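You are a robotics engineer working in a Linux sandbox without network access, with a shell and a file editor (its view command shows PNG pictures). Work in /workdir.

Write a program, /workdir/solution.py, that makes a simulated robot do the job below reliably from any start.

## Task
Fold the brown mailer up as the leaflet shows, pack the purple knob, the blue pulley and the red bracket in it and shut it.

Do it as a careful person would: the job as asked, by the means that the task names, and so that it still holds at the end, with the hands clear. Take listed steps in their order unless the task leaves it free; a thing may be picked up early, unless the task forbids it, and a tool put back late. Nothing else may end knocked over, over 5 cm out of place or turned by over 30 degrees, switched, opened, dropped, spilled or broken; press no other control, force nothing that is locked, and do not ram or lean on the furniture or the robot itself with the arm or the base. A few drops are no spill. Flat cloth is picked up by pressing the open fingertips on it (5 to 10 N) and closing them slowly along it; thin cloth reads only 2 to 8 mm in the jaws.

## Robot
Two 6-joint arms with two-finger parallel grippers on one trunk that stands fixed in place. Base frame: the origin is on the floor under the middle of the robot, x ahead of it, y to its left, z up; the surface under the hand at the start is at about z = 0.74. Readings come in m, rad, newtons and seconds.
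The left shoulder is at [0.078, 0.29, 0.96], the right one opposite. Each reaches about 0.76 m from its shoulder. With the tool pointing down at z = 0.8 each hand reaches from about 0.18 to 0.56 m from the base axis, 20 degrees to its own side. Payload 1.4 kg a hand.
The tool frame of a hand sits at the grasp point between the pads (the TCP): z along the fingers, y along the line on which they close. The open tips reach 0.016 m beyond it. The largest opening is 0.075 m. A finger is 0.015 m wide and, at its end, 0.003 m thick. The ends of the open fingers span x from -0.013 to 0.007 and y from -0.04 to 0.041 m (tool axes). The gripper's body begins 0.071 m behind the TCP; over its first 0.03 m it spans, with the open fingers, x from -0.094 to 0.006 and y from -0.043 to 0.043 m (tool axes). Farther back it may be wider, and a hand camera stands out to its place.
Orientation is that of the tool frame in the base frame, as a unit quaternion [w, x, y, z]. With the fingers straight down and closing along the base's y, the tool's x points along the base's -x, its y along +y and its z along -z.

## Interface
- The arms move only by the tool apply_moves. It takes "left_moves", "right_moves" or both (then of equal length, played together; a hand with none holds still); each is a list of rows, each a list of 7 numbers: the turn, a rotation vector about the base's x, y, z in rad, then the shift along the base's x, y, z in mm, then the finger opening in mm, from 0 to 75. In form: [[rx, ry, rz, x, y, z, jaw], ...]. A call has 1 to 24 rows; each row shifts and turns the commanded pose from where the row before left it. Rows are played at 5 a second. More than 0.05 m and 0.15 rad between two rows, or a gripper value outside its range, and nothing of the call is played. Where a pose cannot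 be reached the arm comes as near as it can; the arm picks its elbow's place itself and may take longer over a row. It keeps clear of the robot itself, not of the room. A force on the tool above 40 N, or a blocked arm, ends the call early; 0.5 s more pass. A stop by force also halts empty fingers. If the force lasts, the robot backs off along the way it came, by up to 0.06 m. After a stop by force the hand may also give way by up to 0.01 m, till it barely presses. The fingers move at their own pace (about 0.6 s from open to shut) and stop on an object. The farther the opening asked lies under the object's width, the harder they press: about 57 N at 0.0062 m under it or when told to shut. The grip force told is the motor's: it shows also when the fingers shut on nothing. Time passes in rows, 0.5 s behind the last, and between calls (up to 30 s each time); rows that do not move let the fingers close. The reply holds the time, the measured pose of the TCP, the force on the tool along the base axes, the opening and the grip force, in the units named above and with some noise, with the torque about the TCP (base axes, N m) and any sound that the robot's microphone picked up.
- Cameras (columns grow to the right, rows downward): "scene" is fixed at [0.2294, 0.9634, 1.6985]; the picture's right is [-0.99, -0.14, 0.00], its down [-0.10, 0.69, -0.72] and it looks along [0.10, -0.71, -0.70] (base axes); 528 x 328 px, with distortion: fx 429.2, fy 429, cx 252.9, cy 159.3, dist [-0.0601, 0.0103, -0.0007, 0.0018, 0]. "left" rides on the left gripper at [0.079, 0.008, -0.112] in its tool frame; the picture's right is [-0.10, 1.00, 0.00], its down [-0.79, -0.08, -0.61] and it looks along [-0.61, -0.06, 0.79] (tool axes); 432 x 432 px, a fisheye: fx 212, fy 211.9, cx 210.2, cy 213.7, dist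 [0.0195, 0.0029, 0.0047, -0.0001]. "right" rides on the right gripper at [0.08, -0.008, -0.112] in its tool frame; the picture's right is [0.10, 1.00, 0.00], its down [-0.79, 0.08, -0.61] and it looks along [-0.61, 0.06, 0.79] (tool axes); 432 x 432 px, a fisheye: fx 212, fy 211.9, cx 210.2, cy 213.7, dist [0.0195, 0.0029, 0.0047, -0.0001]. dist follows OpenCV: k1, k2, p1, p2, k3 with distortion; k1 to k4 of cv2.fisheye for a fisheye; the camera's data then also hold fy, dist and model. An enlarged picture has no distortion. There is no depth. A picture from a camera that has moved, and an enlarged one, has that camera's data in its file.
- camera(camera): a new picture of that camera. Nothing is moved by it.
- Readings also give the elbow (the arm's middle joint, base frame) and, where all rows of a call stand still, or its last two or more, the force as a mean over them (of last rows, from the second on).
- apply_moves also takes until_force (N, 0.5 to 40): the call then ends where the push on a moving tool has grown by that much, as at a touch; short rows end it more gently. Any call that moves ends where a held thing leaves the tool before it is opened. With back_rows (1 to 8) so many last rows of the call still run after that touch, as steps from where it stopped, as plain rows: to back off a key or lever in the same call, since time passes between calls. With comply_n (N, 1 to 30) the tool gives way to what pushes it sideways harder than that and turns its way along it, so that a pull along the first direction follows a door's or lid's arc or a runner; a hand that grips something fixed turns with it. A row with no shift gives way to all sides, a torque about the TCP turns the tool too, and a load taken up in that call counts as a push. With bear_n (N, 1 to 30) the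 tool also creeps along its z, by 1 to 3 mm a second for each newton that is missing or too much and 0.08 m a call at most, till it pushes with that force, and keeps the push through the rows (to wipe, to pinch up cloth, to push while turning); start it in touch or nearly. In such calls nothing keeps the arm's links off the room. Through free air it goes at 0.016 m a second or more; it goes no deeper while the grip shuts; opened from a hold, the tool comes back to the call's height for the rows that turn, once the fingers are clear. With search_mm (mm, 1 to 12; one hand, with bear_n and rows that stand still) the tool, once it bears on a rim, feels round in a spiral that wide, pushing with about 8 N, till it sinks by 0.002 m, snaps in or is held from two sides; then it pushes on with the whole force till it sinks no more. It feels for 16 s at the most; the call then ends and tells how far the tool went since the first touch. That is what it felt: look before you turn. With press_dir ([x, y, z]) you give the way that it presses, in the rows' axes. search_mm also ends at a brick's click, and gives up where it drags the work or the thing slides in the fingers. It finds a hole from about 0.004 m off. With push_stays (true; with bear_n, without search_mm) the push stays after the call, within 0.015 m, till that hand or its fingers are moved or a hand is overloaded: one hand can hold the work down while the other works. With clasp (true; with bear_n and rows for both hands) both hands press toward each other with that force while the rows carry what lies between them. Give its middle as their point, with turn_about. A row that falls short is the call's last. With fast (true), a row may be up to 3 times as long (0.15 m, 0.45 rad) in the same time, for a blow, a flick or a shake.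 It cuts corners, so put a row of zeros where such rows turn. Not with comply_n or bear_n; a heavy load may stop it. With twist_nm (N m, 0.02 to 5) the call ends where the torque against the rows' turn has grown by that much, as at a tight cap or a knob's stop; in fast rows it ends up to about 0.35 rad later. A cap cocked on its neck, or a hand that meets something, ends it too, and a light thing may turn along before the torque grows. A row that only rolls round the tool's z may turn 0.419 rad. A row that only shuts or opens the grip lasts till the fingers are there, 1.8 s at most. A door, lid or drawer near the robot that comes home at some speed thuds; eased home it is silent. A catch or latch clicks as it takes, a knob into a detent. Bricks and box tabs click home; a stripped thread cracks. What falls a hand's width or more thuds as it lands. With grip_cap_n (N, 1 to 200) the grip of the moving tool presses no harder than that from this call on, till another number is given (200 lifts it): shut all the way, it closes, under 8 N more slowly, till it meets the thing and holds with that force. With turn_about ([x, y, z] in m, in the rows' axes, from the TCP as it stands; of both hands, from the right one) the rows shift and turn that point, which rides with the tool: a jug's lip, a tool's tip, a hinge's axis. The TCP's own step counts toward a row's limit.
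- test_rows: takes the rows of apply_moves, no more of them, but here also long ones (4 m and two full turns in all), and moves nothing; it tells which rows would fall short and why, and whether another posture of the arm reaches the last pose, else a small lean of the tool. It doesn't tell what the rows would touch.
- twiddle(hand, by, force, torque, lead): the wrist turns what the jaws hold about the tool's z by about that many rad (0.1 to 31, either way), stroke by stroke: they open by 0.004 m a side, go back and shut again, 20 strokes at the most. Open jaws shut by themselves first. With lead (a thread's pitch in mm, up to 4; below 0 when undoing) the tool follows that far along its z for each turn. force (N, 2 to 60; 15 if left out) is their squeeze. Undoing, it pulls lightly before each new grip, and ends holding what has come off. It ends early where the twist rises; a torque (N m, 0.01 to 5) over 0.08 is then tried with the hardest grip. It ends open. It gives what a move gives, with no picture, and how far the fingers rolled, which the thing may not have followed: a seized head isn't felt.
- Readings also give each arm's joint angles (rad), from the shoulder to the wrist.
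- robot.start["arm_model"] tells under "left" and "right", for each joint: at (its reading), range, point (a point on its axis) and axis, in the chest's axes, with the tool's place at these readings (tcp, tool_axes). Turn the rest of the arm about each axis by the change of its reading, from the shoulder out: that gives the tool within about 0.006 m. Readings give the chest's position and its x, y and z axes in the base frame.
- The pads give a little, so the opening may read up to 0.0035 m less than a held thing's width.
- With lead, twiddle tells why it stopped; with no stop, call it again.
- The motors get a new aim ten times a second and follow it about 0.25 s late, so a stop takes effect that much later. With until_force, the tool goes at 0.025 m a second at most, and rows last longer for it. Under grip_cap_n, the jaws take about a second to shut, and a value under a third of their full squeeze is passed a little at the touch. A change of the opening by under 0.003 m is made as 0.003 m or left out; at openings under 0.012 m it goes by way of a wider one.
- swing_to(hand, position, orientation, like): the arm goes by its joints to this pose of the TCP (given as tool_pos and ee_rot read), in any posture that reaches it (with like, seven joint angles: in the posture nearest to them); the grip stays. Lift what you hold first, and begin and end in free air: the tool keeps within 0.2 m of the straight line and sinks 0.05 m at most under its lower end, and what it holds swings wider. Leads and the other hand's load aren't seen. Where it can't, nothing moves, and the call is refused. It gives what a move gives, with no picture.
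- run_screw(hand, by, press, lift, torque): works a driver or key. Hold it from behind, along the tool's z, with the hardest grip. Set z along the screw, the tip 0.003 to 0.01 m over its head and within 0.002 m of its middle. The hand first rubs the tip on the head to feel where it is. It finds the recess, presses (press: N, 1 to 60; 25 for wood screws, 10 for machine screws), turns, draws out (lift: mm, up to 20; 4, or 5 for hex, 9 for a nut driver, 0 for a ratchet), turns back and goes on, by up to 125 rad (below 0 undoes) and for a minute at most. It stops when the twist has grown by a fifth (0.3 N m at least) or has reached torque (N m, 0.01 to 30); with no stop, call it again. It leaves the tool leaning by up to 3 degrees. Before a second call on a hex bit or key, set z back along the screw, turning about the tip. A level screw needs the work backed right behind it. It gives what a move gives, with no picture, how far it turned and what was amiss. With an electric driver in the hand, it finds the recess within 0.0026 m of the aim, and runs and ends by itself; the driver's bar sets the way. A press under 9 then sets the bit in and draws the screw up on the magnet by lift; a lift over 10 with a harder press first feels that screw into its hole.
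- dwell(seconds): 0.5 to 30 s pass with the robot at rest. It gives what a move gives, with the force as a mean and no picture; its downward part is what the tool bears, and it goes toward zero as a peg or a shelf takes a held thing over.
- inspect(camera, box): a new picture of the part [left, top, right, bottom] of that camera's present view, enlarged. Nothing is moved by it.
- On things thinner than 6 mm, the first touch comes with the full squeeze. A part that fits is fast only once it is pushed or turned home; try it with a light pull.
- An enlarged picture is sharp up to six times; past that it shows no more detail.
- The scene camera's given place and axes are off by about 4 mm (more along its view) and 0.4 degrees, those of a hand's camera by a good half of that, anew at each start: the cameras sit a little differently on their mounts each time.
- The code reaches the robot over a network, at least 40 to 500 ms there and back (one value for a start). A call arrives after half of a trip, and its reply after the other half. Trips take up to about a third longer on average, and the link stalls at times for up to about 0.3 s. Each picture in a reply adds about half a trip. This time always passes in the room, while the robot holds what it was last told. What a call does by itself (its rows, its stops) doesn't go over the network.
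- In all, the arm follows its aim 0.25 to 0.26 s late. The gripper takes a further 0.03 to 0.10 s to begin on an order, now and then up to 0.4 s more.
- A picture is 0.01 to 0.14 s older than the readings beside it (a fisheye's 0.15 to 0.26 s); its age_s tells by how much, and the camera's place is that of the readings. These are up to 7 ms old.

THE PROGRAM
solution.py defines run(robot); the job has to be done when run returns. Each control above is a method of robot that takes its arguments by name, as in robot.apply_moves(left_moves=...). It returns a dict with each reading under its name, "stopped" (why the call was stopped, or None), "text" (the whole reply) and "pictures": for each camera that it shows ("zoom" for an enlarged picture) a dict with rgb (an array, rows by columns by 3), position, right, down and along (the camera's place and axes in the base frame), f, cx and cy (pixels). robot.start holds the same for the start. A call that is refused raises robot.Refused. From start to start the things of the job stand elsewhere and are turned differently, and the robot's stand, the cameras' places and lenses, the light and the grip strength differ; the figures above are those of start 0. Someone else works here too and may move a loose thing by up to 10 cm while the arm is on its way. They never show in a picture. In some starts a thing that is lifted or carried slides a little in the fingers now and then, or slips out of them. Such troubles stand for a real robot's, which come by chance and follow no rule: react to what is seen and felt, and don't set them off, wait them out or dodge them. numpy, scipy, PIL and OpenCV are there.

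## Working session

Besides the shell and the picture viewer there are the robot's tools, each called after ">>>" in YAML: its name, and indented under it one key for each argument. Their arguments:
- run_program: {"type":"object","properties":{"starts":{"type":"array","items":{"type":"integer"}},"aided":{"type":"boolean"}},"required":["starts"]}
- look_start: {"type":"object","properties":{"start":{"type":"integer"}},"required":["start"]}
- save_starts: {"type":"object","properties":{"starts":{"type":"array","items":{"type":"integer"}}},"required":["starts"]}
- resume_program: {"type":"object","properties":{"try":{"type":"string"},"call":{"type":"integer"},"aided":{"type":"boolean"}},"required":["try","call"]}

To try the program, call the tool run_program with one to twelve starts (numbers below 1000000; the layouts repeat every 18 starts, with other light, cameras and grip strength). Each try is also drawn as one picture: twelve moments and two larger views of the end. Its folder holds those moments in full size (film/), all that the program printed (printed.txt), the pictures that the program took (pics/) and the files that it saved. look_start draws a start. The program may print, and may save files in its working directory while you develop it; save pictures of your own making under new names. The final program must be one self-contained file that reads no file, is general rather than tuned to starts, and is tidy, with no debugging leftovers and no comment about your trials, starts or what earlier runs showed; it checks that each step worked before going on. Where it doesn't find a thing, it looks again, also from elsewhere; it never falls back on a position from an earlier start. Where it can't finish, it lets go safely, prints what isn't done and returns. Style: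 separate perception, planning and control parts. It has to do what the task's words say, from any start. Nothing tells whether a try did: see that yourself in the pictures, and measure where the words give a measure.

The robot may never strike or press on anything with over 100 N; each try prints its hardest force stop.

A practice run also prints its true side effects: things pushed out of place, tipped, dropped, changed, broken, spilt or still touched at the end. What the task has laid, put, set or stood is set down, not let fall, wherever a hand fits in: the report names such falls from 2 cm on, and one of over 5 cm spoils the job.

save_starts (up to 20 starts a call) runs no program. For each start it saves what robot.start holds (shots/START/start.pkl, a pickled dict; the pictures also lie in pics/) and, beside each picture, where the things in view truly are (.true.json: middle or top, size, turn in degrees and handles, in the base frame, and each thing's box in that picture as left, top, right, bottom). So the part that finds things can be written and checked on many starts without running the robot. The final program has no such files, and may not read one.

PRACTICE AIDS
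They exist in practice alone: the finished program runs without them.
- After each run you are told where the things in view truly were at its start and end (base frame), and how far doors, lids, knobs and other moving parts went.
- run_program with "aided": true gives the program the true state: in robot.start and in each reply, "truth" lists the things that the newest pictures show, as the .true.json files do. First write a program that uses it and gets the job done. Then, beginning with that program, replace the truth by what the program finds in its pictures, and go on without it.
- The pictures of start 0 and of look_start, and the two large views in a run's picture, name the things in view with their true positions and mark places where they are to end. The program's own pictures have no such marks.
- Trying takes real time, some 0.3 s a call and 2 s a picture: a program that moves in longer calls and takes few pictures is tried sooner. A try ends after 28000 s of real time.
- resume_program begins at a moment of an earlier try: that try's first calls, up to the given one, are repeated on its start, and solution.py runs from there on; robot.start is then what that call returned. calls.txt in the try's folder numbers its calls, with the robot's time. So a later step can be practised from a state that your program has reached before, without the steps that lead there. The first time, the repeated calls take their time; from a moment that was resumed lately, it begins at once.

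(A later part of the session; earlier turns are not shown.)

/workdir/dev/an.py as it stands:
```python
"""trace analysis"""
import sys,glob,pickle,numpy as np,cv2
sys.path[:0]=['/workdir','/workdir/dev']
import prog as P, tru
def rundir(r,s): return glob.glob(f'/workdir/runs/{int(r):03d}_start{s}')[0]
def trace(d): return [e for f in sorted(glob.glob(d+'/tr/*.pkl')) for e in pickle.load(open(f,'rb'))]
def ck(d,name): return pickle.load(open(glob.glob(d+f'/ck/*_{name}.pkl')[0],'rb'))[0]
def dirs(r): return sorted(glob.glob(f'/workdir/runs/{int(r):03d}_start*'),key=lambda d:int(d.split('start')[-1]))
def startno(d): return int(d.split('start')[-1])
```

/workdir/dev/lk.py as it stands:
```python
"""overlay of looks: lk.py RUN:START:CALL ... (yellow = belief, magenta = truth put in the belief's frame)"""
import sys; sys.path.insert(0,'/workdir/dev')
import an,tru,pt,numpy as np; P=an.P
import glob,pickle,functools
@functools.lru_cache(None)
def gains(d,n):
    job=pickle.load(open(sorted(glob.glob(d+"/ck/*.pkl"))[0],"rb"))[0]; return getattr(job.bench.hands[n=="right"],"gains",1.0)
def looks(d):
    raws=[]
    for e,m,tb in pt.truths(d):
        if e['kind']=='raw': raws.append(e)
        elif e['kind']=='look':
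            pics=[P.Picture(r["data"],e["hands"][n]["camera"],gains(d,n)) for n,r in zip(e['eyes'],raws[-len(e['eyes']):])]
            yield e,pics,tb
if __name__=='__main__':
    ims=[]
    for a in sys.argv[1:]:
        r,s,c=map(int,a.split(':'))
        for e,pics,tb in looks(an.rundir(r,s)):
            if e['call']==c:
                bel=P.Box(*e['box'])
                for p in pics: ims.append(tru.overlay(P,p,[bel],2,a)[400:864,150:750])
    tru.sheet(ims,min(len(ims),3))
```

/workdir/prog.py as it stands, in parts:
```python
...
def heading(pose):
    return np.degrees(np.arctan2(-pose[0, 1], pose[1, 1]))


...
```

View /workdir/view/a.png

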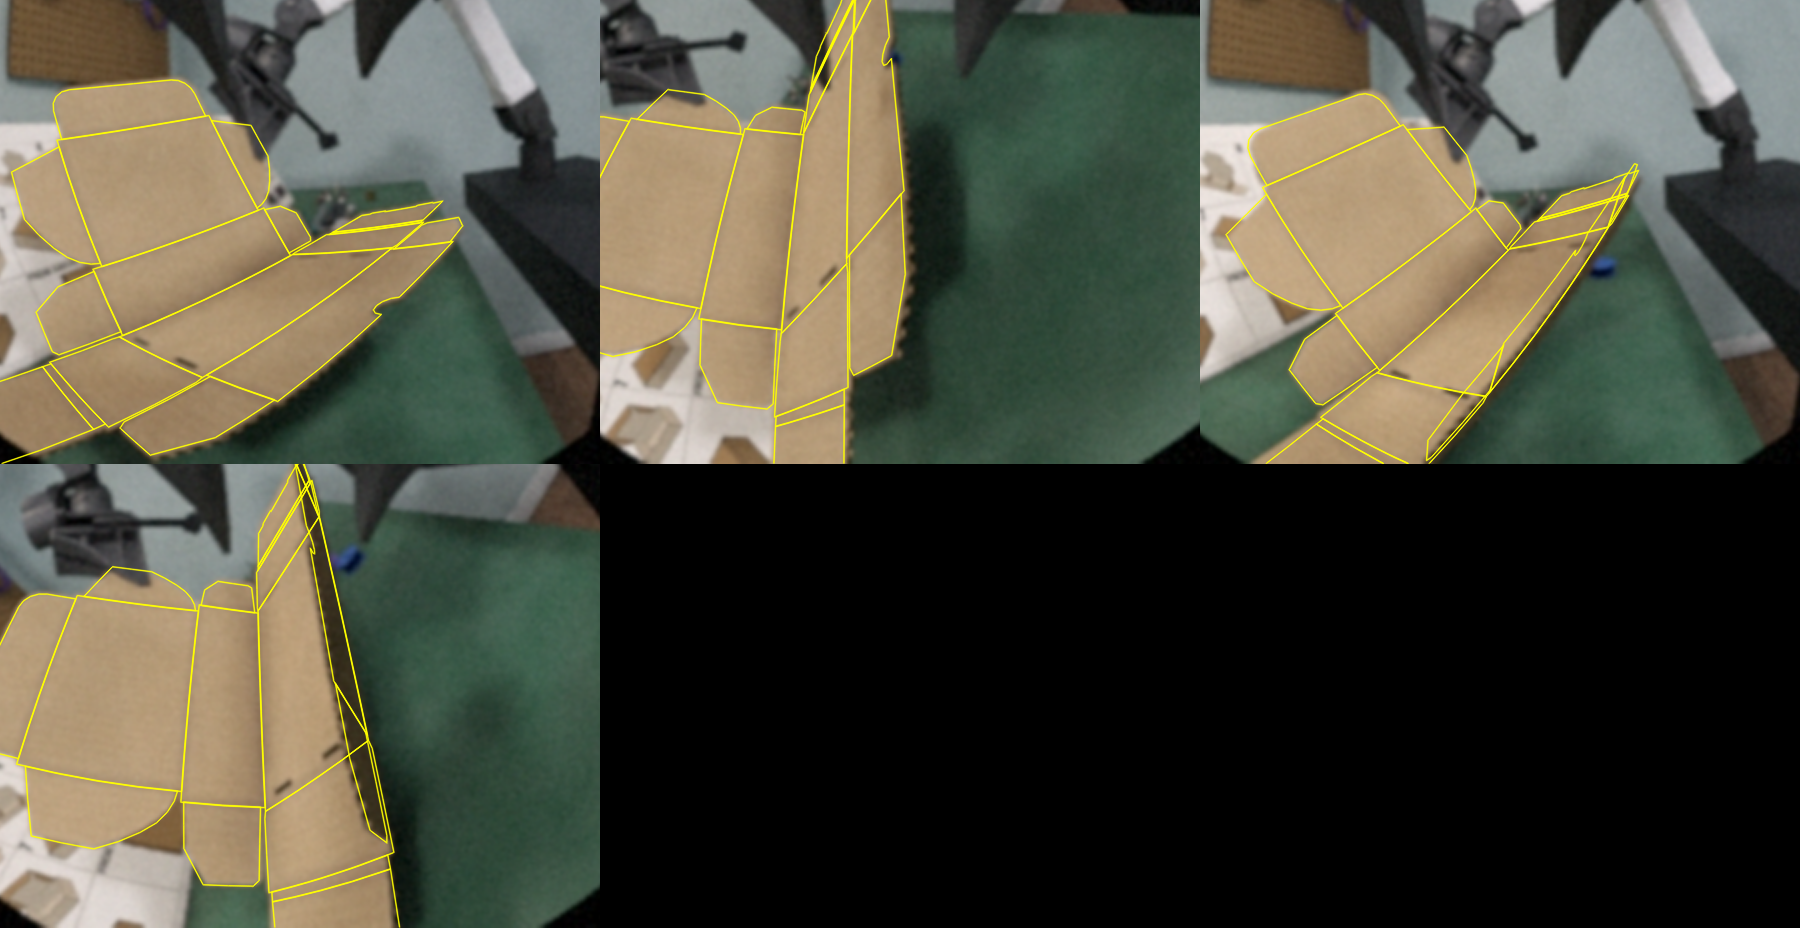

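```bash
cd /workdir && grep -n "def ramp" -A4 src/1_geometry.py; grep -n "def blend" -A8 src/1_geometry.py; python3 dev/pt.py 81 536523 430 900 | cut -c1-220
```

```text
104:def blend(start, end, share):
105-    turn = rotation(share * turn_between(start, end)) @ start[:3, :3]
106-    return make_pose(turn, start[:3, 3] + share * (end[:3, 3] - start[:3, 3]))
107-
108-
109-def heading(pose):
110-    return np.degrees(np.arctan2(-pose[0, 1], pose[1, 1]))
111-
112-
430 646s LOOK bend_flaps:2253 fit 175 0.93
434 655s bend_tuck:2209 |L e-3,-1,-4 r0 w49.6 |R e-1,-1,-6 r1 w2.2
436 659s bend_tuck:2210 |L e6,1,4 r2 w37.8 |R e-3,1,-6 r2 w2.2
438 662s bend_tuck:2212 |L e-4,1,1 r0 w49.6 |R e0,0,-7 r1 w2.2
440 668s bend_in:2237 |L e-3,0,2 r0 w49.6 |R e0,0,-6 r1 w2.2
441 668s LOOK bend_in:2237 fit 203 0.90
445 675s bend_wing:2225 |L e-2,0,5 r1 w58.6 |R e0,0,-6 r1 w2.2
447 680s bend_wing:2226 |L e0,3,1 r1 w18.2 |R e0,-1,-7 r1 w2.2
450 689s bend_wing:2230 |L e-3,0,2 r0 w60.2 |R e0,0,-7 r1 w2.2
454 696s bend_in:2237 |L e-3,1,0 r0 w60.2 |R e0,0,-7 r1 w2.2
455 696s LOOK bend_in:2237 fit 174 0.90
457 700s bend_in:2240 |L e-3,0,0 r0 w60.2 |R e0,-1,-7 r1 w2.2
458 700s LOOK bend_in:2240 fit 181 0.93
460 704s bend_in:2241 |L e-3,0,0 r0 w60.2 |R e0,0,-7 r1 w2.2
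462 707s bend_flaps:2261 |R e0,-1,-1 r0 w50.2
466 714s bend_flaps:2262 |L e-3,1,-1 r0 w60.2 |R e1,-1,-2 r0 w50.2
468 714s LOOK bend_flaps:2262 fit 353 0.85
470 719s take_front_wall:2007 |L e-5,2,-4 r1 w40.0
472 722s take_front_wall:2008 |L e-4,3,-5 r1 w2.2
476 729s bend_wing:2225 |L e-4,3,-5 r1 w2.2 |R e-1,1,-3 r0 w59.2
478 733s bend_wing:2226 |L e-9,4,-5 r2 w2.2 |R e10,-6,2 r2 w17.6
481 742s bend_wing:2230 |L e-11,5,-5 r2 w2.2 |R e0,1,-2 r1 w59.8
485 749s bend_in:2237 |L e-11,5,-5 r3 w2.2 |R e1,0,-1 r0 w59.8
486 749s LOOK bend_in:2237 fit 130 0.94
488 754s bend_in:2240 |L e-11,4,-5 r3 w2.2 |R e-1,0,-1 r0 w59.8
489 754s LOOK bend_in:2240 fit 72 0.91
491 758s bend_in:2241 |L e-11,4,-5 r3 w2.2 |R e-1,0,-2 r0 w59.8
495 765s bend_wing:2225 |L e-11,4,-5 r3 w2.2 |R e0,-1,-3 r0 w59.8
497 769s bend_wing:2226 |L e-10,4,-5 r2 w2.2 |R e5,-5,0 r1 w17.9
500 778s bend_wing:2230 |L e-10,4,-5 r2 w2.2 |R e0,1,-2 r0 w59.8
504 785s bend_in:2237 |L e-10,4,-5 r2 w2.2 |R e0,0,-1 r0 w59.8
505 785s LOOK bend_in:2237 fit 128 0.98
507 789s bend_in:2240 |L e-10,5,-5 r2 w2.2 |R e-1,0,-2 r0 w59.8
508 789s LOOK bend_in:2240 fit 71 0.95
510 794s bend_in:2241 |L e-10,5,-5 r2 w2.2 |R e-3,-2,-2 r0 w59.8
512 796s bend_flaps:2261 |L e-3,-1,1 r0 w50.2
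514 799s bend_flaps:2262 |L e-3,-1,0 r0 w50.2 |R e0,0,-3 r0 w59.8
516 799s LOOK bend_flaps:2262 fit 354 0.85
518 803s lower:2283 |L e-2,0,0 r0 w32.3 |R e-1,-1,-4 r1 w0.0
520 810s lower:2286 |L e-10,4,-8 r2 w38.4
522 812s lower:2291 |L e0,5,-6 r1 w62.4
524 814s press_home:2296 |L e-1,5,0 r2 w62.4
527 832s press_home:2298 |L e1,0,0 r1 w62.4
529 834s press_home:2299 |L e-5,1,0 r0 w62.4 |R e0,-1,-2 r0 w0.0
531 834s LOOK press_home:2299 fit 267 0.90
   # 531 SETBACK Setback('the lid does not stay shut')
533 838s withdraw:1469 |L e-3,1,2 r1 w74.9 |R e0,0,0 r0 w30.1
535 840s take_stock:1486 |L e-2,1,-1 r0 w74.9 |R e0,-1,-4 r1 w30.1
537 840s LOOK take_stock:1486 fit 292 0.93
539 844s bend_flaps:2250 |L e-4,1,-2 r1 w74.9 |R e-1,-1,-5 r1 w30.1
541 844s LOOK bend_flaps:2250 fit 284 0.91
543 849s lower:2283 |L e-3,1,0 r0 w32.3 |R e0,-1,-4 r1 w0.0
545 852s lower:2286 |L e-6,2,-4 r1 w40.3
547 854s lower:2291 |L e-3,6,-7 r1 w61.8
549 856s press_home:2296 |L e-3,7,0 r1 w61.4
552 875s press_home:2298 |L e1,0,1 r1 w61.4
554 877s press_home:2299 |L e-4,2,-1 r0 w61.4 |R e1,1,-2 r0 w0.0
556 877s LOOK press_home:2299 fit 258 0.90
   # 556 SETBACK Setback('the lid does not stay shut')
558 881s withdraw:1469 |L e-3,1,2 r1 w73.9 |R e-1,1,1 r1 w30.1
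560 882s take_stock:1486 |L e-5,0,-2 r1 w73.9 |R e-1,1,-3 r1 w30.1
562 882s LOOK take_stock:1486 fit 280 0.93
564 887s bend_flaps:2250 |L e-5,0,-2 r0 w73.9 |R e-2,0,-5 r1 w30.1
566 887s LOOK bend_flaps:2250 fit 253 0.92
568 891s lower:2283 |L e-3,2,0 r0 w31.7 |R e0,0,-3 r1 w0.0
570 895s lower:2286 |L e-8,3,-5 r2 w40.0
572 897s lower:2291 |L e-2,5,-8 r1 w62.1
574 899s press_home:2296 |L e-3,5,0 r1 w61.8
577 918s press_home:2298 |L e1,1,1 r1 w62.1
579 920s press_home:2299 |L e-3,0,-2 r0 w62.1 |R e1,0,-2 r0 w0.0
581 920s LOOK press_home:2299 fit 273 0.87
   # 581 SETBACK Setback('the lid does not stay shut')
583 924s withdraw:1469 |L e-2,0,2 r1 w73.9 |R e-1,0,0 r0 w30.1
585 925s take_stock:1486 |L e-3,0,-2 r0 w73.9 |R e-2,0,-7 r1 w30.1
587 925s LOOK take_stock:1486 fit 258 0.91
589 930s bend_flaps:2250 |L e-3,-1,-3 r1 w73.9 |R e-2,-1,-5 r1 w30.1
591 930s LOOK bend_flaps:2250 fit 275 0.91
593 934s lower:2283 |L e-3,1,0 r0 w32.0 |R e-2,0,-3 r1 w0.0
595 938s lower:2286 |L e-13,5,-9 r3 w40.3
597 940s lower:2291 |L e-2,5,-7 r1 w62.4
599 942s press_home:2296 |L e-4,5,0 r1 w62.1
602 961s press_home:2298 |L e0,1,0 r1 w62.4
604 963s press_home:2299 |L e-2,1,-2 r0 w62.4 |R e0,0,-1 r0 w0.0
606 963s LOOK press_home:2299 fit 273 0.91
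   # 606 SETBACK Setback('the lid does not stay shut')
608 967s withdraw:1469 |L e-4,-1,1 r0 w74.2 |R e0,1,1 r1 w30.4
610 968s take_stock:1486 |L e-3,0,-3 r1 w74.2 |R e0,-1,-2 r0 w30.4
612 968s LOOK take_stock:1486 fit 267 0.91
   # 612 STEP shutting the lid False
612 968s shutting the lid
```

```bash
cd /workdir && cat > dev/bel.py <<'E'
import sys; sys.path.insert(0,'/workdir/dev')
import an,numpy as np; P=an.P
r,s,a,b=map(int,sys.argv[1:5])
for e in an.trace(an.rundir(r,s)):
    if e['kind']=='look' and a<=e['call']<=b:
        p,f=e['box']; print(e['call'],e['tag'],p[:3,3].round(1),round(P.heading(p),1),{k:round(f.get(k,0)) for k in('back','lid','tuck','wing','wing_r')})
E
python3 dev/bel.py 81 536523 425 620; python3 dev/lk.py 81:536523:516 81:536523:531 81:536523:606 && echo ok
```

```text
430 bend_flaps:2253 [366.7  51.2 740. ] 2.7 {'back': 89, 'lid': 4, 'tuck': 0, 'wing': 0, 'wing_r': 1}
441 bend_in:2237 [370.4  53.2 740. ] 4.2 {'back': 89, 'lid': 6, 'tuck': 67, 'wing': 0, 'wing_r': 2}
455 bend_in:2237 [369.2  53.2 740. ] 3.1 {'back': 89, 'lid': 5, 'tuck': 67, 'wing': 23, 'wing_r': 2}
458 bend_in:2240 [372.8  51.1 740. ] 3.7 {'back': 89, 'lid': 6, 'tuck': 67, 'wing': 100, 'wing_r': 2}
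468 bend_flaps:2262 [370.1  51.4 740. ] 3.6 {'back': 89, 'lid': 5, 'tuck': 66, 'wing': 99, 'wing_r': 1}
486 bend_in:2237 [355.6  44.5 740. ] 1.3 {'back': 89, 'lid': 7, 'tuck': 63, 'wing': 99, 'wing_r': 16}
489 bend_in:2240 [357.8  51.3 740. ] 1.4 {'back': 89, 'lid': 7, 'tuck': 63, 'wing': 99, 'wing_r': 22}
505 bend_in:2237 [357.6  47.2 740. ] 2.8 {'back': 89, 'lid': 6, 'tuck': 62, 'wing': 99, 'wing_r': 94}
508 bend_in:2240 [359.4  52.8 740. ] 2.7 {'back': 89, 'lid': 5, 'tuck': 62, 'wing': 99, 'wing_r': 91}
516 bend_flaps:2262 [359.1  49.4 740. ] 2.8 {'back': 89, 'lid': 4, 'tuck': 65, 'wing': 98, 'wing_r': 91}
531 press_home:2299 [365.4  52.4 740. ] 1.8 {'back': 89, 'lid': 57, 'tuck': 59, 'wing': 98, 'wing_r': 91}
537 take_stock:1486 [365.3  51.1 740. ] 2.2 {'back': 89, 'lid': 57, 'tuck': 52, 'wing': 89, 'wing_r': 90}
541 bend_flaps:2250 [367.4  51.4 740. ] 2.6 {'back': 89, 'lid': 57, 'tuck': 52, 'wing': 89, 'wing_r': 90}
556 press_home:2299 [377.7  55.8 740. ] 1.3 {'back': 89, 'lid': 58, 'tuck': 63, 'wing': 89, 'wing_r': 90}
562 take_stock:1486 [377.4  54.1 740. ] 1.6 {'back': 89, 'lid': 57, 'tuck': 54, 'wing': 88, 'wing_r': 90}
566 bend_flaps:2250 [378.8  53.2 740. ] 2.0 {'back': 89, 'lid': 57, 'tuck': 55, 'wing': 88, 'wing_r': 90}
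581 press_home:2299 [390.8  57.1 740. ] 1.7 {'back': 89, 'lid': 58, 'tuck': 64, 'wing': 88, 'wing_r': 90}
587 take_stock:1486 [390.6  55.4 740. ] 1.6 {'back': 89, 'lid': 57, 'tuck': 53, 'wing': 88, 'wing_r': 102}
591 bend_flaps:2250 [391.1  55.4 740. ] 1.6 {'back': 89, 'lid': 57, 'tuck': 54, 'wing': 87, 'wing_r': 102}
606 press_home:2299 [392.   60.1 740. ] -0.8 {'back': 89, 'lid': 57, 'tuck': 54, 'wing': 87, 'wing_r': 102}
612 take_stock:1486 [391.3  58.6 740. ] -0.9 {'back': 89, 'lid': 57, 'tuck': 52, 'wing': 87, 'wing_r': 90}
ok
```

View /workdir/view/a.png

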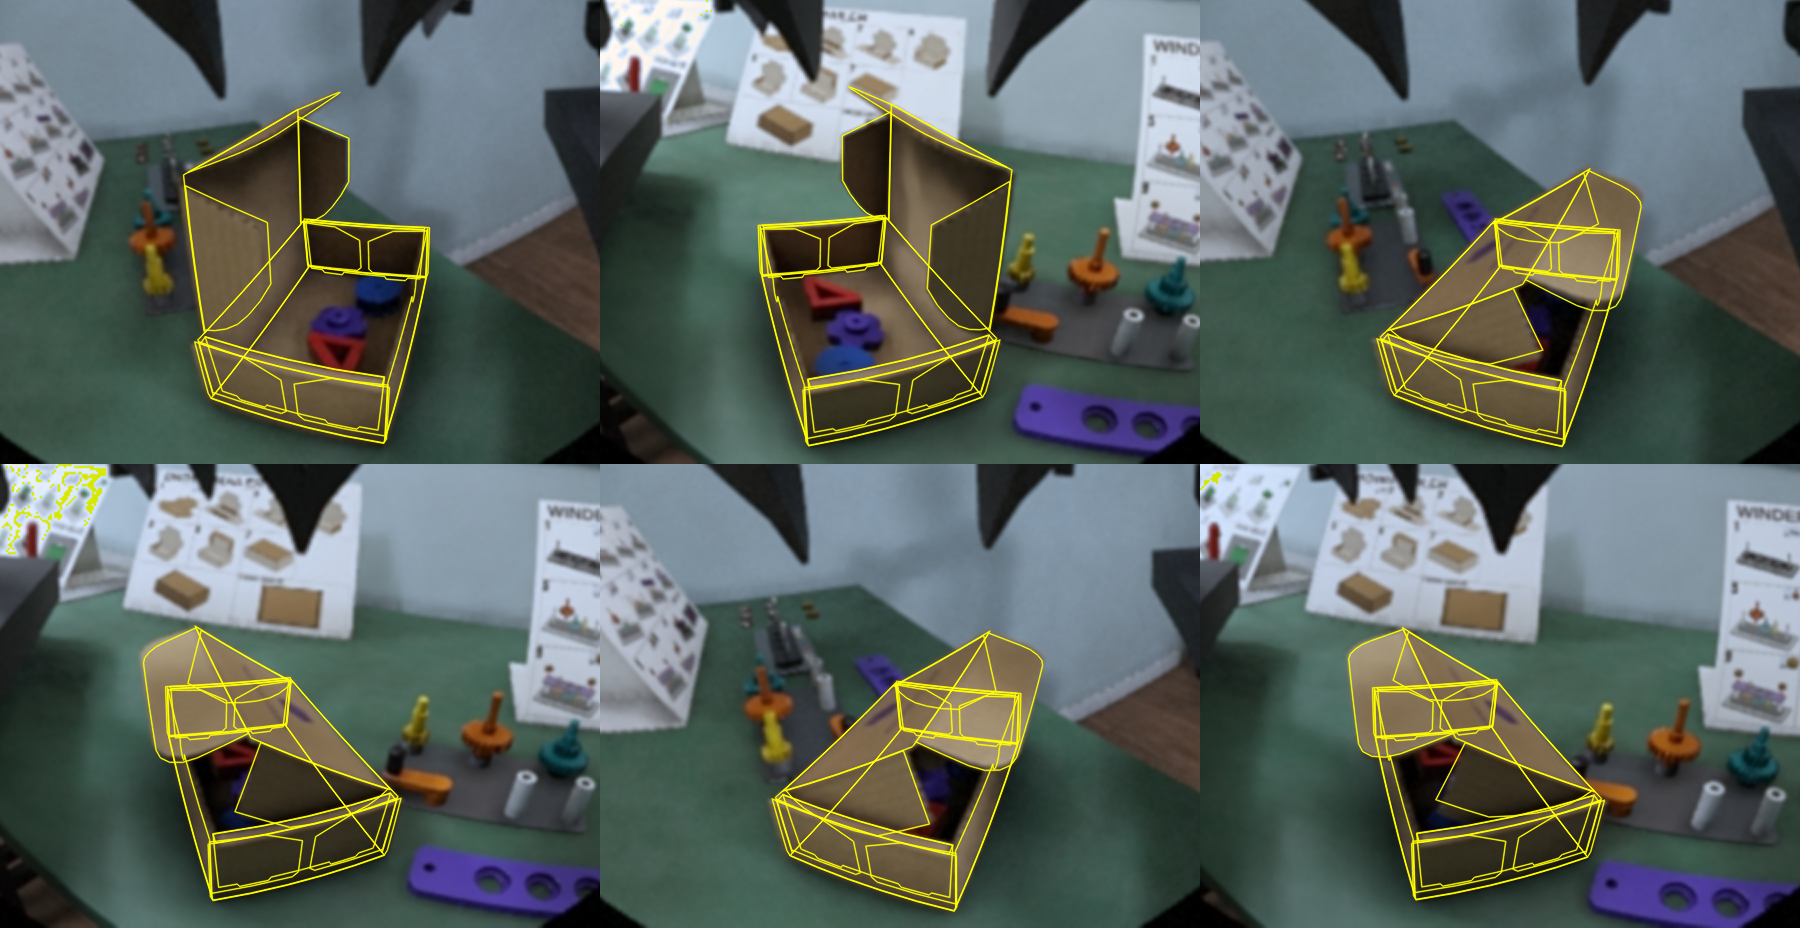

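```bash
cd /workdir && cat > solution.py <<'E'
import numpy as np
def show(t,r): print(t,np.round(np.array(r['left_tool_pos'])*1000,1),np.round(r['left_wrist_force']),np.round(np.array(r['right_tool_pos'])*1000,1),r['stopped'],[l for l in r['text'].splitlines() if 'reach' in l])
def run(robot):
    z=[0,0,0,0,0,0,0]
    r=robot.start; h=r['left_tool_pos'][2]*1000-740-16+25
    r=robot.apply_moves(left_moves=[[0,0,0,0,-8,-(h-45)/10,0]]*10+[[0,0,0,0,0,-45/10,0]]*10+[z]*3,right_moves=[z]*23); show('press',r)
    r=robot.apply_moves(left_moves=[z]*24,right_moves=[[0,0,0,20,-10,6,0]]*24); show('far',r)
    r=robot.apply_moves(left_moves=[z]*4,right_moves=[z]*4); show('still',r)
    r=robot.apply_moves(left_moves=[z]*8,right_moves=[[0,0,0,-20,10,0,0]]*5+[z]*3); show('back100',r)
    r=robot.apply_moves(left_moves=[[0,0,0,0,0,10,0]]*10+[z]*3,right_moves=[z]*13); show('up100',r)
E
```

```text
(no output)
```

>>> run_program:
  starts: [0]

```text
start 0: the program ran to its end; ended at 14 s after 5 calls; force stops 0; side effects: none; picture: runs/082_start0/film.png
truly, at the start (base frame, m): brown mailer middle [0.273, 0.05, 0.741], turned -111.0 degrees; purple knob middle [0.479, 0.291, 0.75], turned 9.0 degrees; brown mailer inside top [0.277, 0.049, 0.743], turned -111.0 degrees; blue pulley middle [0.318, -0.201, 0.75], turned -165.0 degrees; red bracket middle [0.453, -0.226, 0.75], turned -50.0 degrees; brown mailer right back ear middle [0.311, -0.096, 0.741], turned to 0.0 degrees (shut 90.0, open 0.0); brown mailer right lid wing middle [0.402, -0.117, 0.741], turned to 0.0 degrees (shut 90.0, open 0.0); brown mailer right outer wall middle [0.227, -0.068, 0.741], turned to 0.0 degrees (shut 90.0, open 0.0); brown mailer right wall top middle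 [0.215, -0.098, 0.741], turned to 0.0 degrees (shut 90.0, open 0.0); brown mailer right inner wall middle [0.203, -0.128, 0.741], turned to 0.0 degrees (shut 90.0, open 0.0); brown mailer back wall middle [0.358, 0.017, 0.741], turned to -0.0 degrees (shut 90.0, open 0.0); brown mailer lid middle [0.44, -0.015, 0.741], turned to -0.0 degrees (shut 90.0, open 0.0); crank middle [0.356, -0.31, 0.766], turned 90.0 degrees; brown mailer left outer wall middle [0.32, 0.169, 0.741], turned to 0.0 degrees (shut 90.0, open 0.0); spool pinion middle [0.426, -0.296, 0.774], turned -90.0 degrees; brown mailer right front ear middle [0.145, -0.031, 0.741], turned to -0.0 degrees (shut 90.0, open 0.0)
truly, at the end (base frame, m): brown mailer middle [0.273, 0.05, 0.742], turned -111.0 degrees; purple knob middle [0.479, 0.291, 0.75], turned 9.0 degrees; brown mailer inside top [0.277, 0.049, 0.743], turned -111.0 degrees; blue pulley middle [0.318, -0.201, 0.75], turned -165.0 degrees; red bracket middle [0.453, -0.226, 0.75], turned -50.0 degrees; brown mailer back wall middle [0.358, 0.017, 0.742], turned to -0.0 degrees (shut 90.0, open 0.0); brown mailer left outer wall middle [0.32, 0.169, 0.742], turned to 0.0 degrees (shut 90.0, open 0.0); brown mailer front wall middle [0.189, 0.083, 0.741], turned to 0.0 degrees (shut 90.0, open 0.0); brown mailer left back ear middle [0.401, 0.131, 0.742], turned to 0.0 degrees (shut 90.0, open 0.0); brown mailer left wall top middle [0.332, 0.199, 0.742], turned to -0.0 degrees (shut 90.0, open 0.0); brown mailer left front ear middle [0.235, 0.197, 0.741], turned to 0.0 degrees (shut 90.0, open 0.0); brown mailer right outer wall middle [0.226, -0.068, 0.742], turned to 0.0 degrees (shut 90.0, open 0.0); brown mailer left inner wall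 middle [0.343, 0.229, 0.742], turned to -0.0 degrees (shut 90.0, open 0.0); brown mailer lid middle [0.44, -0.015, 0.741], turned to 0.0 degrees (shut 90.0, open 0.0); brown mailer right back ear middle [0.311, -0.096, 0.742], turned to 0.0 degrees (shut 90.0, open 0.0); brown mailer right front ear middle [0.145, -0.031, 0.742], turned to 0.0 degrees (shut 90.0, open 0.0)
truly, parts that move: brown mailer right back ear turns from 90 (shut) to 0 (open) degrees: 0 at the start, 0 to 0 on the way, 0 at the end; brown mailer right lid wing turns from 90 (shut) to 0 (open) degrees: 0 at the start, 0 to 0 on the way, 0 at the end; brown mailer right outer wall turns from 90 (shut) to 0 (open) degrees: 0 at the start, 0 to 0 on the way, 0 at the end; brown mailer right wall top turns from 90 (shut) to 0 (open) degrees: 0 at the start, 0 to 0 on the way, 0 at the end; brown mailer right inner wall turns from 90 (shut) to 0 (open) degrees: 0 at the start, 0 to 0 on the way, 0 at the end; brown mailer back wall turns from 90 (shut) to 0 (open) degrees: -0 at the start, -0 to -0 on the way, -0 at the end; brown mailer lid turns from 90 (shut) to 0 (open) degrees: -0 at the start, -0 to -0 on the way, 0 at the end; brown mailer left outer wall turns from 90 (shut) to 0 (open) degrees: 0 at the start, 0 to 0 on the way, 0 at the end
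press [302.8  64.3 758.7] [-2.  4. 17.] [ 312.6 -113.6  952.5] None []
far [302.9  64.3 758.7] [-1.  4. 17.] [ 419.9 -168.1  985.7] None ['right hand out of reach, approached as far as the arm can: row 6 (row 6: joint 4 at its end (1 is at the shoulder); short by 0.012 m and 0.0 rad)']
still [302.9  64.2 758.7] [-1.  4. 17.] [ 420.  -168.1  985.8] None []
back100 [302.9  64.2 758.7] [-2.  4. 17.] [ 323.  -120.8  980.9] None []
up100 [296.5  69.3 824.3] [ 0.  1. -1.] [ 322.8 -120.8  980.8] None []
```

```bash
cd /workdir && cat dev/ed.py && sed -n 112,132p src/1_geometry.py && cat dev/dryall.py && grep -n "ramp" src/1_geometry.py src/2_models.py && sed -n 1,75p src/2_models.py
```

```text
def sub(p,*pairs):
    p='/workdir/src/'+p; s=open(p).read()
    for a,b in zip(pairs[::2],pairs[1::2]):
        assert s.count(a)==1,(p,a,s.count(a)); s=s.replace(a,b)
    open(p,'w').write(s)
def between(p,a,b,new):
    p='/workdir/src/'+p; s=open(p).read(); assert s.count(a)==1,(p,a,s.count(a)); i=s.index(a); j=s.index(b,i) if b else len(s)
    open(p,'w').write(s[:i]+new+s[j:])

def on_table(x, y, yaw=0):
    return make_pose(rot_z(yaw), (x, y, TABLE))


def laid_flat(pose):
    return on_table(pose[0, 3], pose[1, 3], heading(pose))


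def near(pose, other, distance, angle):
    return np.linalg.norm((pose - other)[:3, 3]) < distance and np.degrees(np.linalg.norm(turn_between(pose, other))) < angle


def in_polygon(points, polygon):
    sides = np.roll(polygon, -1, 0) - polygon
    to = points[:, None, :2] - polygon
    spans = (to[..., 1] < 0) != (to[..., 1] < sides[:, 1])
    before = to[..., 0] < sides[:, 0] * to[..., 1] / np.where(sides[:, 1] == 0, 1e-9, sides[:, 1])
    return (spans & before).sum(1) % 2 == 1


import sys; sys.path.insert(0,'/workdir/dev')
from dry2 import *
import dry2
from multiprocessing import Pool
def one(s):
    j=dryjob(s); b=j.bench; err=''
    for name,step in j.steps()[1:int(os.environ.get('N',99))]:
        try: step()
        except P.Setback as e: err=f'{name}: {e}'; break
    return s,err,{(tag,k):v for (tag,g),(v,k) in b.worst.items()},b.driver.rows/5
if __name__=='__main__':
    S=list(map(int,sys.argv[1:])) or list(range(18)); W={}
    for s,err,w,t in Pool(2).map(one,S):
        if err: print(s,err)
        for (tag,k),v in w.items():
            if v<float(os.environ.get('T',0)): W.setdefault((tag,k[2:] if k[1]=='.' else k),[]).append(f'{s}{k[0] if k[1]=="." else ""}:{v:.0f}')
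    for (tag,k),v in sorted(W.items(),key=lambda t:int(t[0][0].split(':')[1])): print(tag,k,*v[:6],len(v) if len(v)>6 else '')
    print('t',t)
```

```bash
cd /workdir && grep -n "def ramp" -A3 src/*.py; cat dev/dry2.py; sed -n 1,118p src/2_models.py
```

```text
src/3_perception.py:10:def ramp(values, zero, one):
src/3_perception.py-11-    return np.clip((values - zero) / (one - zero), 0, 1)
src/3_perception.py-12-
src/3_perception.py-13-
"""kinematic dry run of prog.py's steps with clearances"""
import sys,os,pickle,importlib,numpy as np,cv2
sys.path[:0]=['/workdir','/workdir/dev']
import prog as P, fast, tru
from geo import app,inv
ROOM={0:(0,0),1:(0,-100),2:(50,-150),3:(100,-50),4:(0,-50),5:(50,-150),6:(50,0),7:(0,-100),8:(0,-50),9:(50,0),10:(0,50),11:(0,-100),12:(0,-50),13:(100,-50),14:(50,0),16:(0,0),17:(50,-100)}
def room(s): return P.shift(*ROOM[s]) if s in ROOM else P.make_pose(P.rot_z(45),(0,0,0))@P.shift(50,-50)
SAMP={k:fast._samples(v.outline) for k,v in P.PANELS.items()}
LAB=np.concatenate([[k]*len(v) for k,v in SAMP.items()])
def cloud(box): return np.concatenate([app(box.panel(k),v) for k,v in SAMP.items()])
def allowed(tag,h):
    f=tag.split(':')[0]; a=['floor']; own=lambda *k:[h.own(x) for x in k]
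    if h.hold: a+={'wing':own('wing'),'front wall':['front'],'side wall':own('inner','outer','top'),'lid':['lid']+own('wing')}.get(h.hold.thing,[])
    if f in('pry_wing','pinch_raised_wing'): a+=own('wing')+['lid']
    if f in('fork_front','fold_front','take_front_wall'): a+=['front']+own('wing')
    if f in('lift_flap','seat_tabs','roll','lock','take_side_wall','fold_first','slide_by_wall'): a+=own('inner','outer','top')
    if f in('hold_lid','bend_wing','nudge_back','bend_flaps'): a+=own('wing')+['lid']
    if f in('bend_tuck','shut'): a+=['lid','tuck']
    return a
class Robot:
    def __init__(s,start): s.start=pickle.load(open(f'/workdir/shots/{start}/start.pkl','rb'))
class DryDriver(P.Driver):
    def move(s,aims,wait=0,grip=200):
        s.paths=paths=s._paths(aims,wait); s.orders={}
        for h,path in paths.items():
            s.orders[h]=o=h.orders(path); h.aim,h.order=path[-1],o[-1]; h.joints=h.order.joints; h.width=max(h.aim.jaw,40 if grip==10 or (h.hold and h.hold.thing in s.partnames) else 8.4)
        s.rows+=len(path)+5; s.clicks+=1
    rows=0; partnames=[p.name for p in P.PARTS]
    def dwell(s,t): s.rows+=5*t
    def restate(s,h): pass
    def is_clear(s,h,aims):
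        try: o=h.orders(s._paths({h:aims},0)[h])
        except P.Setback: return False
        for x in o:
            pts=fast.Hand(h.name,h.arm.tool(x.joints),x.jaw).points()
            if np.hypot(np.maximum(pts[:,0]-160,0),np.maximum(pts[:,2]-850,0)).min()<12: return False
        return True
class DryBench(P.Bench):
    def __init__(s,start,quiet=False,stride=2):
        super().__init__(Robot(start)); s.driver=DryDriver(s.driver.robot); s.hands=s.driver.hands; s.start=start; s.quiet=quiet; s.stride=stride
        t=tru.start_truth(start); s.box=P.Box(tru.flat_box(P,t['brown mailer'])); s.pics=0; s.low=[]; s.worst={}; s.tag=''; s.frames=[]; s.lines=[]
        for p in P.PARTS: q=t[p.name]; s.parts[p.name]=P.on_table(1000*q['centre'][0],1000*q['centre'][1],q['yaw'])
    def look(s,hands,spread=P.ON_TABLE,others=()): s.pics+=len(hands); return []
    def confirm_hold(s,hand,thing,widths): hand.hold=P.Hold(thing,0,None); hand.width=40 if thing in s.parts else hand.width
    def move(s,aims,wait=0,pose=None,grip=200,**folds):
        f=sys._getframe(1)
        while f.f_code.co_name in('move','bend','release','look_out'): f=f.f_back
        tag=f'{f.f_code.co_name}:{f.f_lineno}'; before=s.box; super().move(aims,wait,pose,grip,**folds); after=s.box
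        if s.stride is None: return
        paths,orders=s.driver.paths,s.driver.orders; n=len(next(iter(paths.values()))); m={}; R=inv(room(s.start))
        for i in sorted(set(range(0,n-wait,s.stride))|{n-1}):
            w=min(1,(i+1)/(n-wait)); box=P.Box(P.blend(before.pose,after.pose,w),{k:before[k]+w*(after[k]-before[k]) for k in after.folds})
            Q=cloud(box); HS=[]; rep={}
            for h in s.hands:
                q,jaw=(orders[h][i].joints,paths[h][i].jaw) if h in paths else (h.order.joints,h.aim.jaw); T=h.arm.tool(q); jaw=max(jaw,40) if h.hold and h.hold.thing in s.parts else jaw; H=fast.Hand(h.name,T,jaw); H.pts=pts=H.points(); HS.append(H); c=h.name[0]
                if h not in paths and pose is None and not folds: continue
                rep[c+'.joint']=H.margin()
                if h in paths: rep[c+'.lean']=6-np.degrees(np.linalg.norm(P.turn_between(T,paths[h][i].pose)))-(0 if rep[c+'.joint']<4 else -9)
                for k,d in H.parts(Q).items():
                    if k in('f+','f-'): d=np.where(np.isin(LAB,allowed(tag,h)),99,d)
                    j=d.argmin(); rep[f'{c}.{k}/{LAB[j]}']=d[j]-1.4+(10 if k in('f+','f-') else 0)
                Z=app(inv(T),pts)[:,2]; rep[c+'.tbl']=pts[Z<-25,2].min()-740
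                rep[c+'.plat']=np.hypot(np.maximum(pts[:,0]-160,0),np.maximum(pts[:,2]-850,0)).min()-25
                r=app(R,pts); rep[c+'.driver']=fast.sd_cyl(r,(490,440,740),(490,440,875),18).min(); rep[c+'.gear']=fast.sd_box(r,(335,450),(-480,-278),(740,823)).min()
                for nm,M in s.parts.items():
                    if not(h.hold and h.hold.thing==nm) and tag.split(':')[0] not in('grip','set_down','put_aside'): rep[c+'.'+nm[0]+'part']=np.maximum(np.linalg.norm(pts[:,:2]-M[:2,3],axis=1)-26,pts[:,2]-760).min()
                s.low.append((tag,h.name,box.pose,pts[pts[:,2]<740+140]))
            for k,d in HS[0].parts(HS[1].pts).items(): rep['hh.'+k]=d.min()-4
            s.low.append((tag,'card',box.pose,Q[Q[:,2]<740+30]))
            r=app(R,Q); rep['card.gear']=fast.sd_box(r,(335,450),(-480,-278),(740,823)).min(); rep['card.plat']=np.hypot(np.maximum(Q[:,0]-160,0),np.maximum(787-Q[:,2],0)).min()
            for k,v in rep.items():
                if v<m.get(k,(1e9,))[0]: m[k]=(v,i)
            if tag in os.environ.get('V','').split(',') and i==n-1: s.render(tag,box,HS)
        best={}
        for k,(v,i) in sorted(m.items(),key=lambda t:t[1][0]):
            g=k[:2]+k.split('/')[-1] if '/' in k else k[:2] if k[:2]=='hh' else k
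            if v<(12 if k[:2]=='hh' else 3.5 if 'joint' in k else 3 if 'lean' in k else 7) and g not in best:
                best[g]=f'{k}:{v:.0f}@{i}'; kk=(tag,g)
                if v<s.worst.get(kk,(1e9,))[0]: s.worst[kk]=(v,k)
        if best:
            s.lines.append(f'{tag} n{n} '+' '.join(best.values()))
            if not s.quiet: print(s.lines[-1])
    def render(s,tag,box,HS,views=((180,5),(270,5),(180,89)),size=400):
        ims=[]; I=inv(P.laid_flat(box.pose))
        for az,el in views:
            V=np.array([[0,1,0],[0,0,-1],[-1,0,0]])@P.rot_y(el)@P.rot_z(-az); im=np.full((size,size,3),255,np.uint8); sc=size/640
            pr=lambda X:(app(I,X)-[0,0,130 if el<45 else 0])@V.T*sc+[size/2,size/2,0]
            Qs=[pr(L) for L in P.OUTLINE.polygons(box)]
            for Q in Qs: cv2.fillPoly(im,[np.int32(Q[:,:2])],(170,205,230))
            for Q in Qs: cv2.polylines(im,[np.int32(Q[:,:2])],True,(30,60,110),1)
            for H in HS:
                for p in pr(H.pts): cv2.circle(im,(int(p[0]),int(p[1])),0,(0,0,200) if H.h=='left' else (200,0,0),1)
            cv2.putText(im,tag,(4,16),0,0.5,(0,0,0),1); ims.append(im)
        s.frames.append(np.hstack(ims)); cv2.imwrite('/workdir/view/a.png',np.vstack(s.frames))
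def ready(b):
    x,y=b.box.pose[:2,3]; c=P.on_table(max(330,x+30),np.clip(y,-60,100)); st=b.stride; b.stride=None
    b.move({h:[P.Reach(h,c).pose(P.make_pose(P.TOOL_DOWN,(0,170,210)),75,step=40)] for h in b.hands}); b.stride=st

def dryjob(s,quiet=True,stride=3):
    """the job on a surveyed bench"""
    real=pickle.load(open('/workdir/dev/benches.pkl','rb'))[s]; b=DryBench(s,quiet,stride); b.mat=real.mat; ready(b)
    j=P.Job.__new__(P.Job); j.bench=b; j.done=1; j.porter=None
    P.Porter.sight=lambda self,part,hand,within:self.bench.parts[part.name]
    grip0=P.Porter.grip
    return j
# ======================================================================================
# Models: the mailer, the parts, the hand and the arm
# ======================================================================================

CARD = 2.8
BACK_U, LID_U, TUCK_U = 61.5, 119.0, 238.6
WALL_V, WING_V, INNER_V = 95.0, 87.0, 163.0
WALL_HEIGHT = 61.0

Panel = namedtuple("Panel", "parent hinge axis outline")


def make_panels():
    """The blank's panels as they lie flat. Those on the right end in '_r'."""
    notch = [(-120 + 10.5 * sind(a), 10.5 * cosd(a)) for a in range(0, 181, 30)]
    corner = [(269 + 22 * sind(a), -60.7 - 22 * cosd(a)) for a in np.linspace(0, 90, 5)]
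    tuck = [(TUCK_U, -82.7)] + corner
    ear = [(64.8, 95), (117.3, 95), (115.3, 127.8), (101.7, 152.5), (68.7, 152.5), (64.8, 148.5)]
    inner = [(58.7, 163), (56, 219), (44, 219), (42, 222.3), (22.7, 222.3), (21, 219)]
    wing = [(122, 87.3), (231.7, 87.3), (215, 136), (172.7, 136), (157.7, 128.5), (144.3, 120),
            (134.3, 112), (127.7, 103.5), (123.7, 95)]
    middle = {
        "floor": (None, (0, 0), (0, 0), [(-61.5, -98.2), (61.5, -98.2), (61.5, 98.2), (-61.5, 98.2)]),
        "front": ("floor", (-BACK_U, 0), (0, 1),
                  [(-61.5, -95.3), (-61.5, 95.3), (-120, 95.3)] + notch + [(-120, -95.3)]),
        "back": ("floor", (BACK_U, 0), (0, -1), [(61.5, -95.3), (119.2, -95.3), (119.2, 95.3), (61.5, 95.3)]),
        "lid": ("back", (LID_U, 0), (0, -1), [(119.2, -87.3), (238.6, -87.3), (238.6, 87.3), (119.2, 87.3)]),
        "tuck": ("lid", (TUCK_U, 0), (0, -1), tuck + [(u, -v) for u, v in tuck[::-1]]),
    }
    left = {
        "back_ear": ("back", WALL_V, ear),
        "front_ear": ("front", WALL_V, [(-u - 0.3, v) for u, v in ear[::-1]]),
        "outer": ("floor", 98.3, [(-61.5, 98.2), (61.5, 98.2), (63, 103.5), (63, 156.4), (-63, 156.4), (-63, 103.5)]),
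        "top": ("outer", 156.4, [(-58.7, 156.4), (58.7, 156.4), (58.7, 163), (-58.7, 163)]),
        "inner": ("top", INNER_V, inner + [(-u, v) for u, v in inner[::-1]]),
        "wing": ("lid", WING_V, wing),
    }
    table = dict(middle)
    for name, (parent, v, outline) in left.items():
        table[name] = (parent, (0, v), (1, 0), outline)
        table[name + "_r"] = (parent if parent in middle else parent + "_r", (0, -v), (-1, 0),
                              [(u, -w) for u, w in outline[::-1]])
    return {name: Panel(parent, np.array([*hinge, CARD / 2]), np.array([*axis, 0.0]), np.array(outline, float))
            for name, (parent, hinge, axis, outline) in table.items()}


PANELS = make_panels()


def panel_pose(name, folds):
    """Where a panel's flat coordinates lie in the box frame when the creases have these angles."""
    panel = PANELS[name]
    if panel.parent is None:
        return np.eye(4)
    return panel_pose(panel.parent, folds) @ turn_about(panel.hinge, panel.axis, folds.get(name, 0))


def lineage(name):
    """The creases that move a panel."""
    return [] if PANELS[name].parent is None else [name] + lineage(PANELS[name].parent)


@dataclass
class Box:
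    """The mailer's pose in the base frame and the angles of its creases."""
    pose: np.ndarray
    folds: dict = field(default_factory=dict)

    def __getitem__(self, crease):
        return self.folds.get(crease, 0.0)

    def panel(self, name):
        return self.pose @ panel_pose(name, self.folds)

    def folded(self, **angles):
        return Box(self.pose, {**self.folds, **angles})

    def placed(self, pose):
        return Box(pose, self.folds)


def prism(outline, low, high):
    return np.array([(x, y, z) for x, y in outline for z in (low, high)], float)


def disc(radius, low, high):
    return prism([(radius * cosd(a), radius * sind(a)) for a in range(0, 360, 20)], low, high)


# hues: the part's range on a circle of 180; hull: its corners as it lies on the table;
# grips: the tool's turns about the part at which the pads meet parallel faces, each with the distance
# ahead of the part's middle (None: any turn, at the middle); slot: its place in the box.
Part = namedtuple("Part", "name hues hull grips slot")
PART_HEIGHT, PART_RADIUS = 20.0, 30.0
PARTS = (
    Part("purple knob", (119, 148), np.vstack([disc(22, 0, 10), disc(9, 10, 20)]), None, (4, -3)),
    Part("blue pulley", (99, 118), disc(21, 0, 20), None, (-19, -44)),
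    Part("red bracket", (168, 186), prism([(-22, -22), (22, -22), (22, -14), (-14, 22), (-22, 22)], 0, 20),
         ((0, -18), (90, -18), (180, 18), (270, 18)), (-20, 44)),
)

TIP = 16.0
TOOL_DOWN = np.diag([-1.0, 1.0, -1.0])


def make_finger():
    """Points on the faces of one finger in tool axes; y = 0 is its pad."""
    stations = [-41, -30, -20, -10, 0, 8, 16]
    depths = np.arange(16, -41, -2.0)
    backs = np.interp(depths, stations, [-70, -52, -42, -32, -23, -15, -7])
    thicknesses = np.interp(depths, stations, [22, 18, 13, 9, 5.5, 4, 2.5])
    return np.array([(x, y, z) for z, back, thickness in zip(depths, backs, thicknesses)
                     for x in np.linspace(back, 5, 6) for y in (0, thickness)])


FINGER = make_finger()
```

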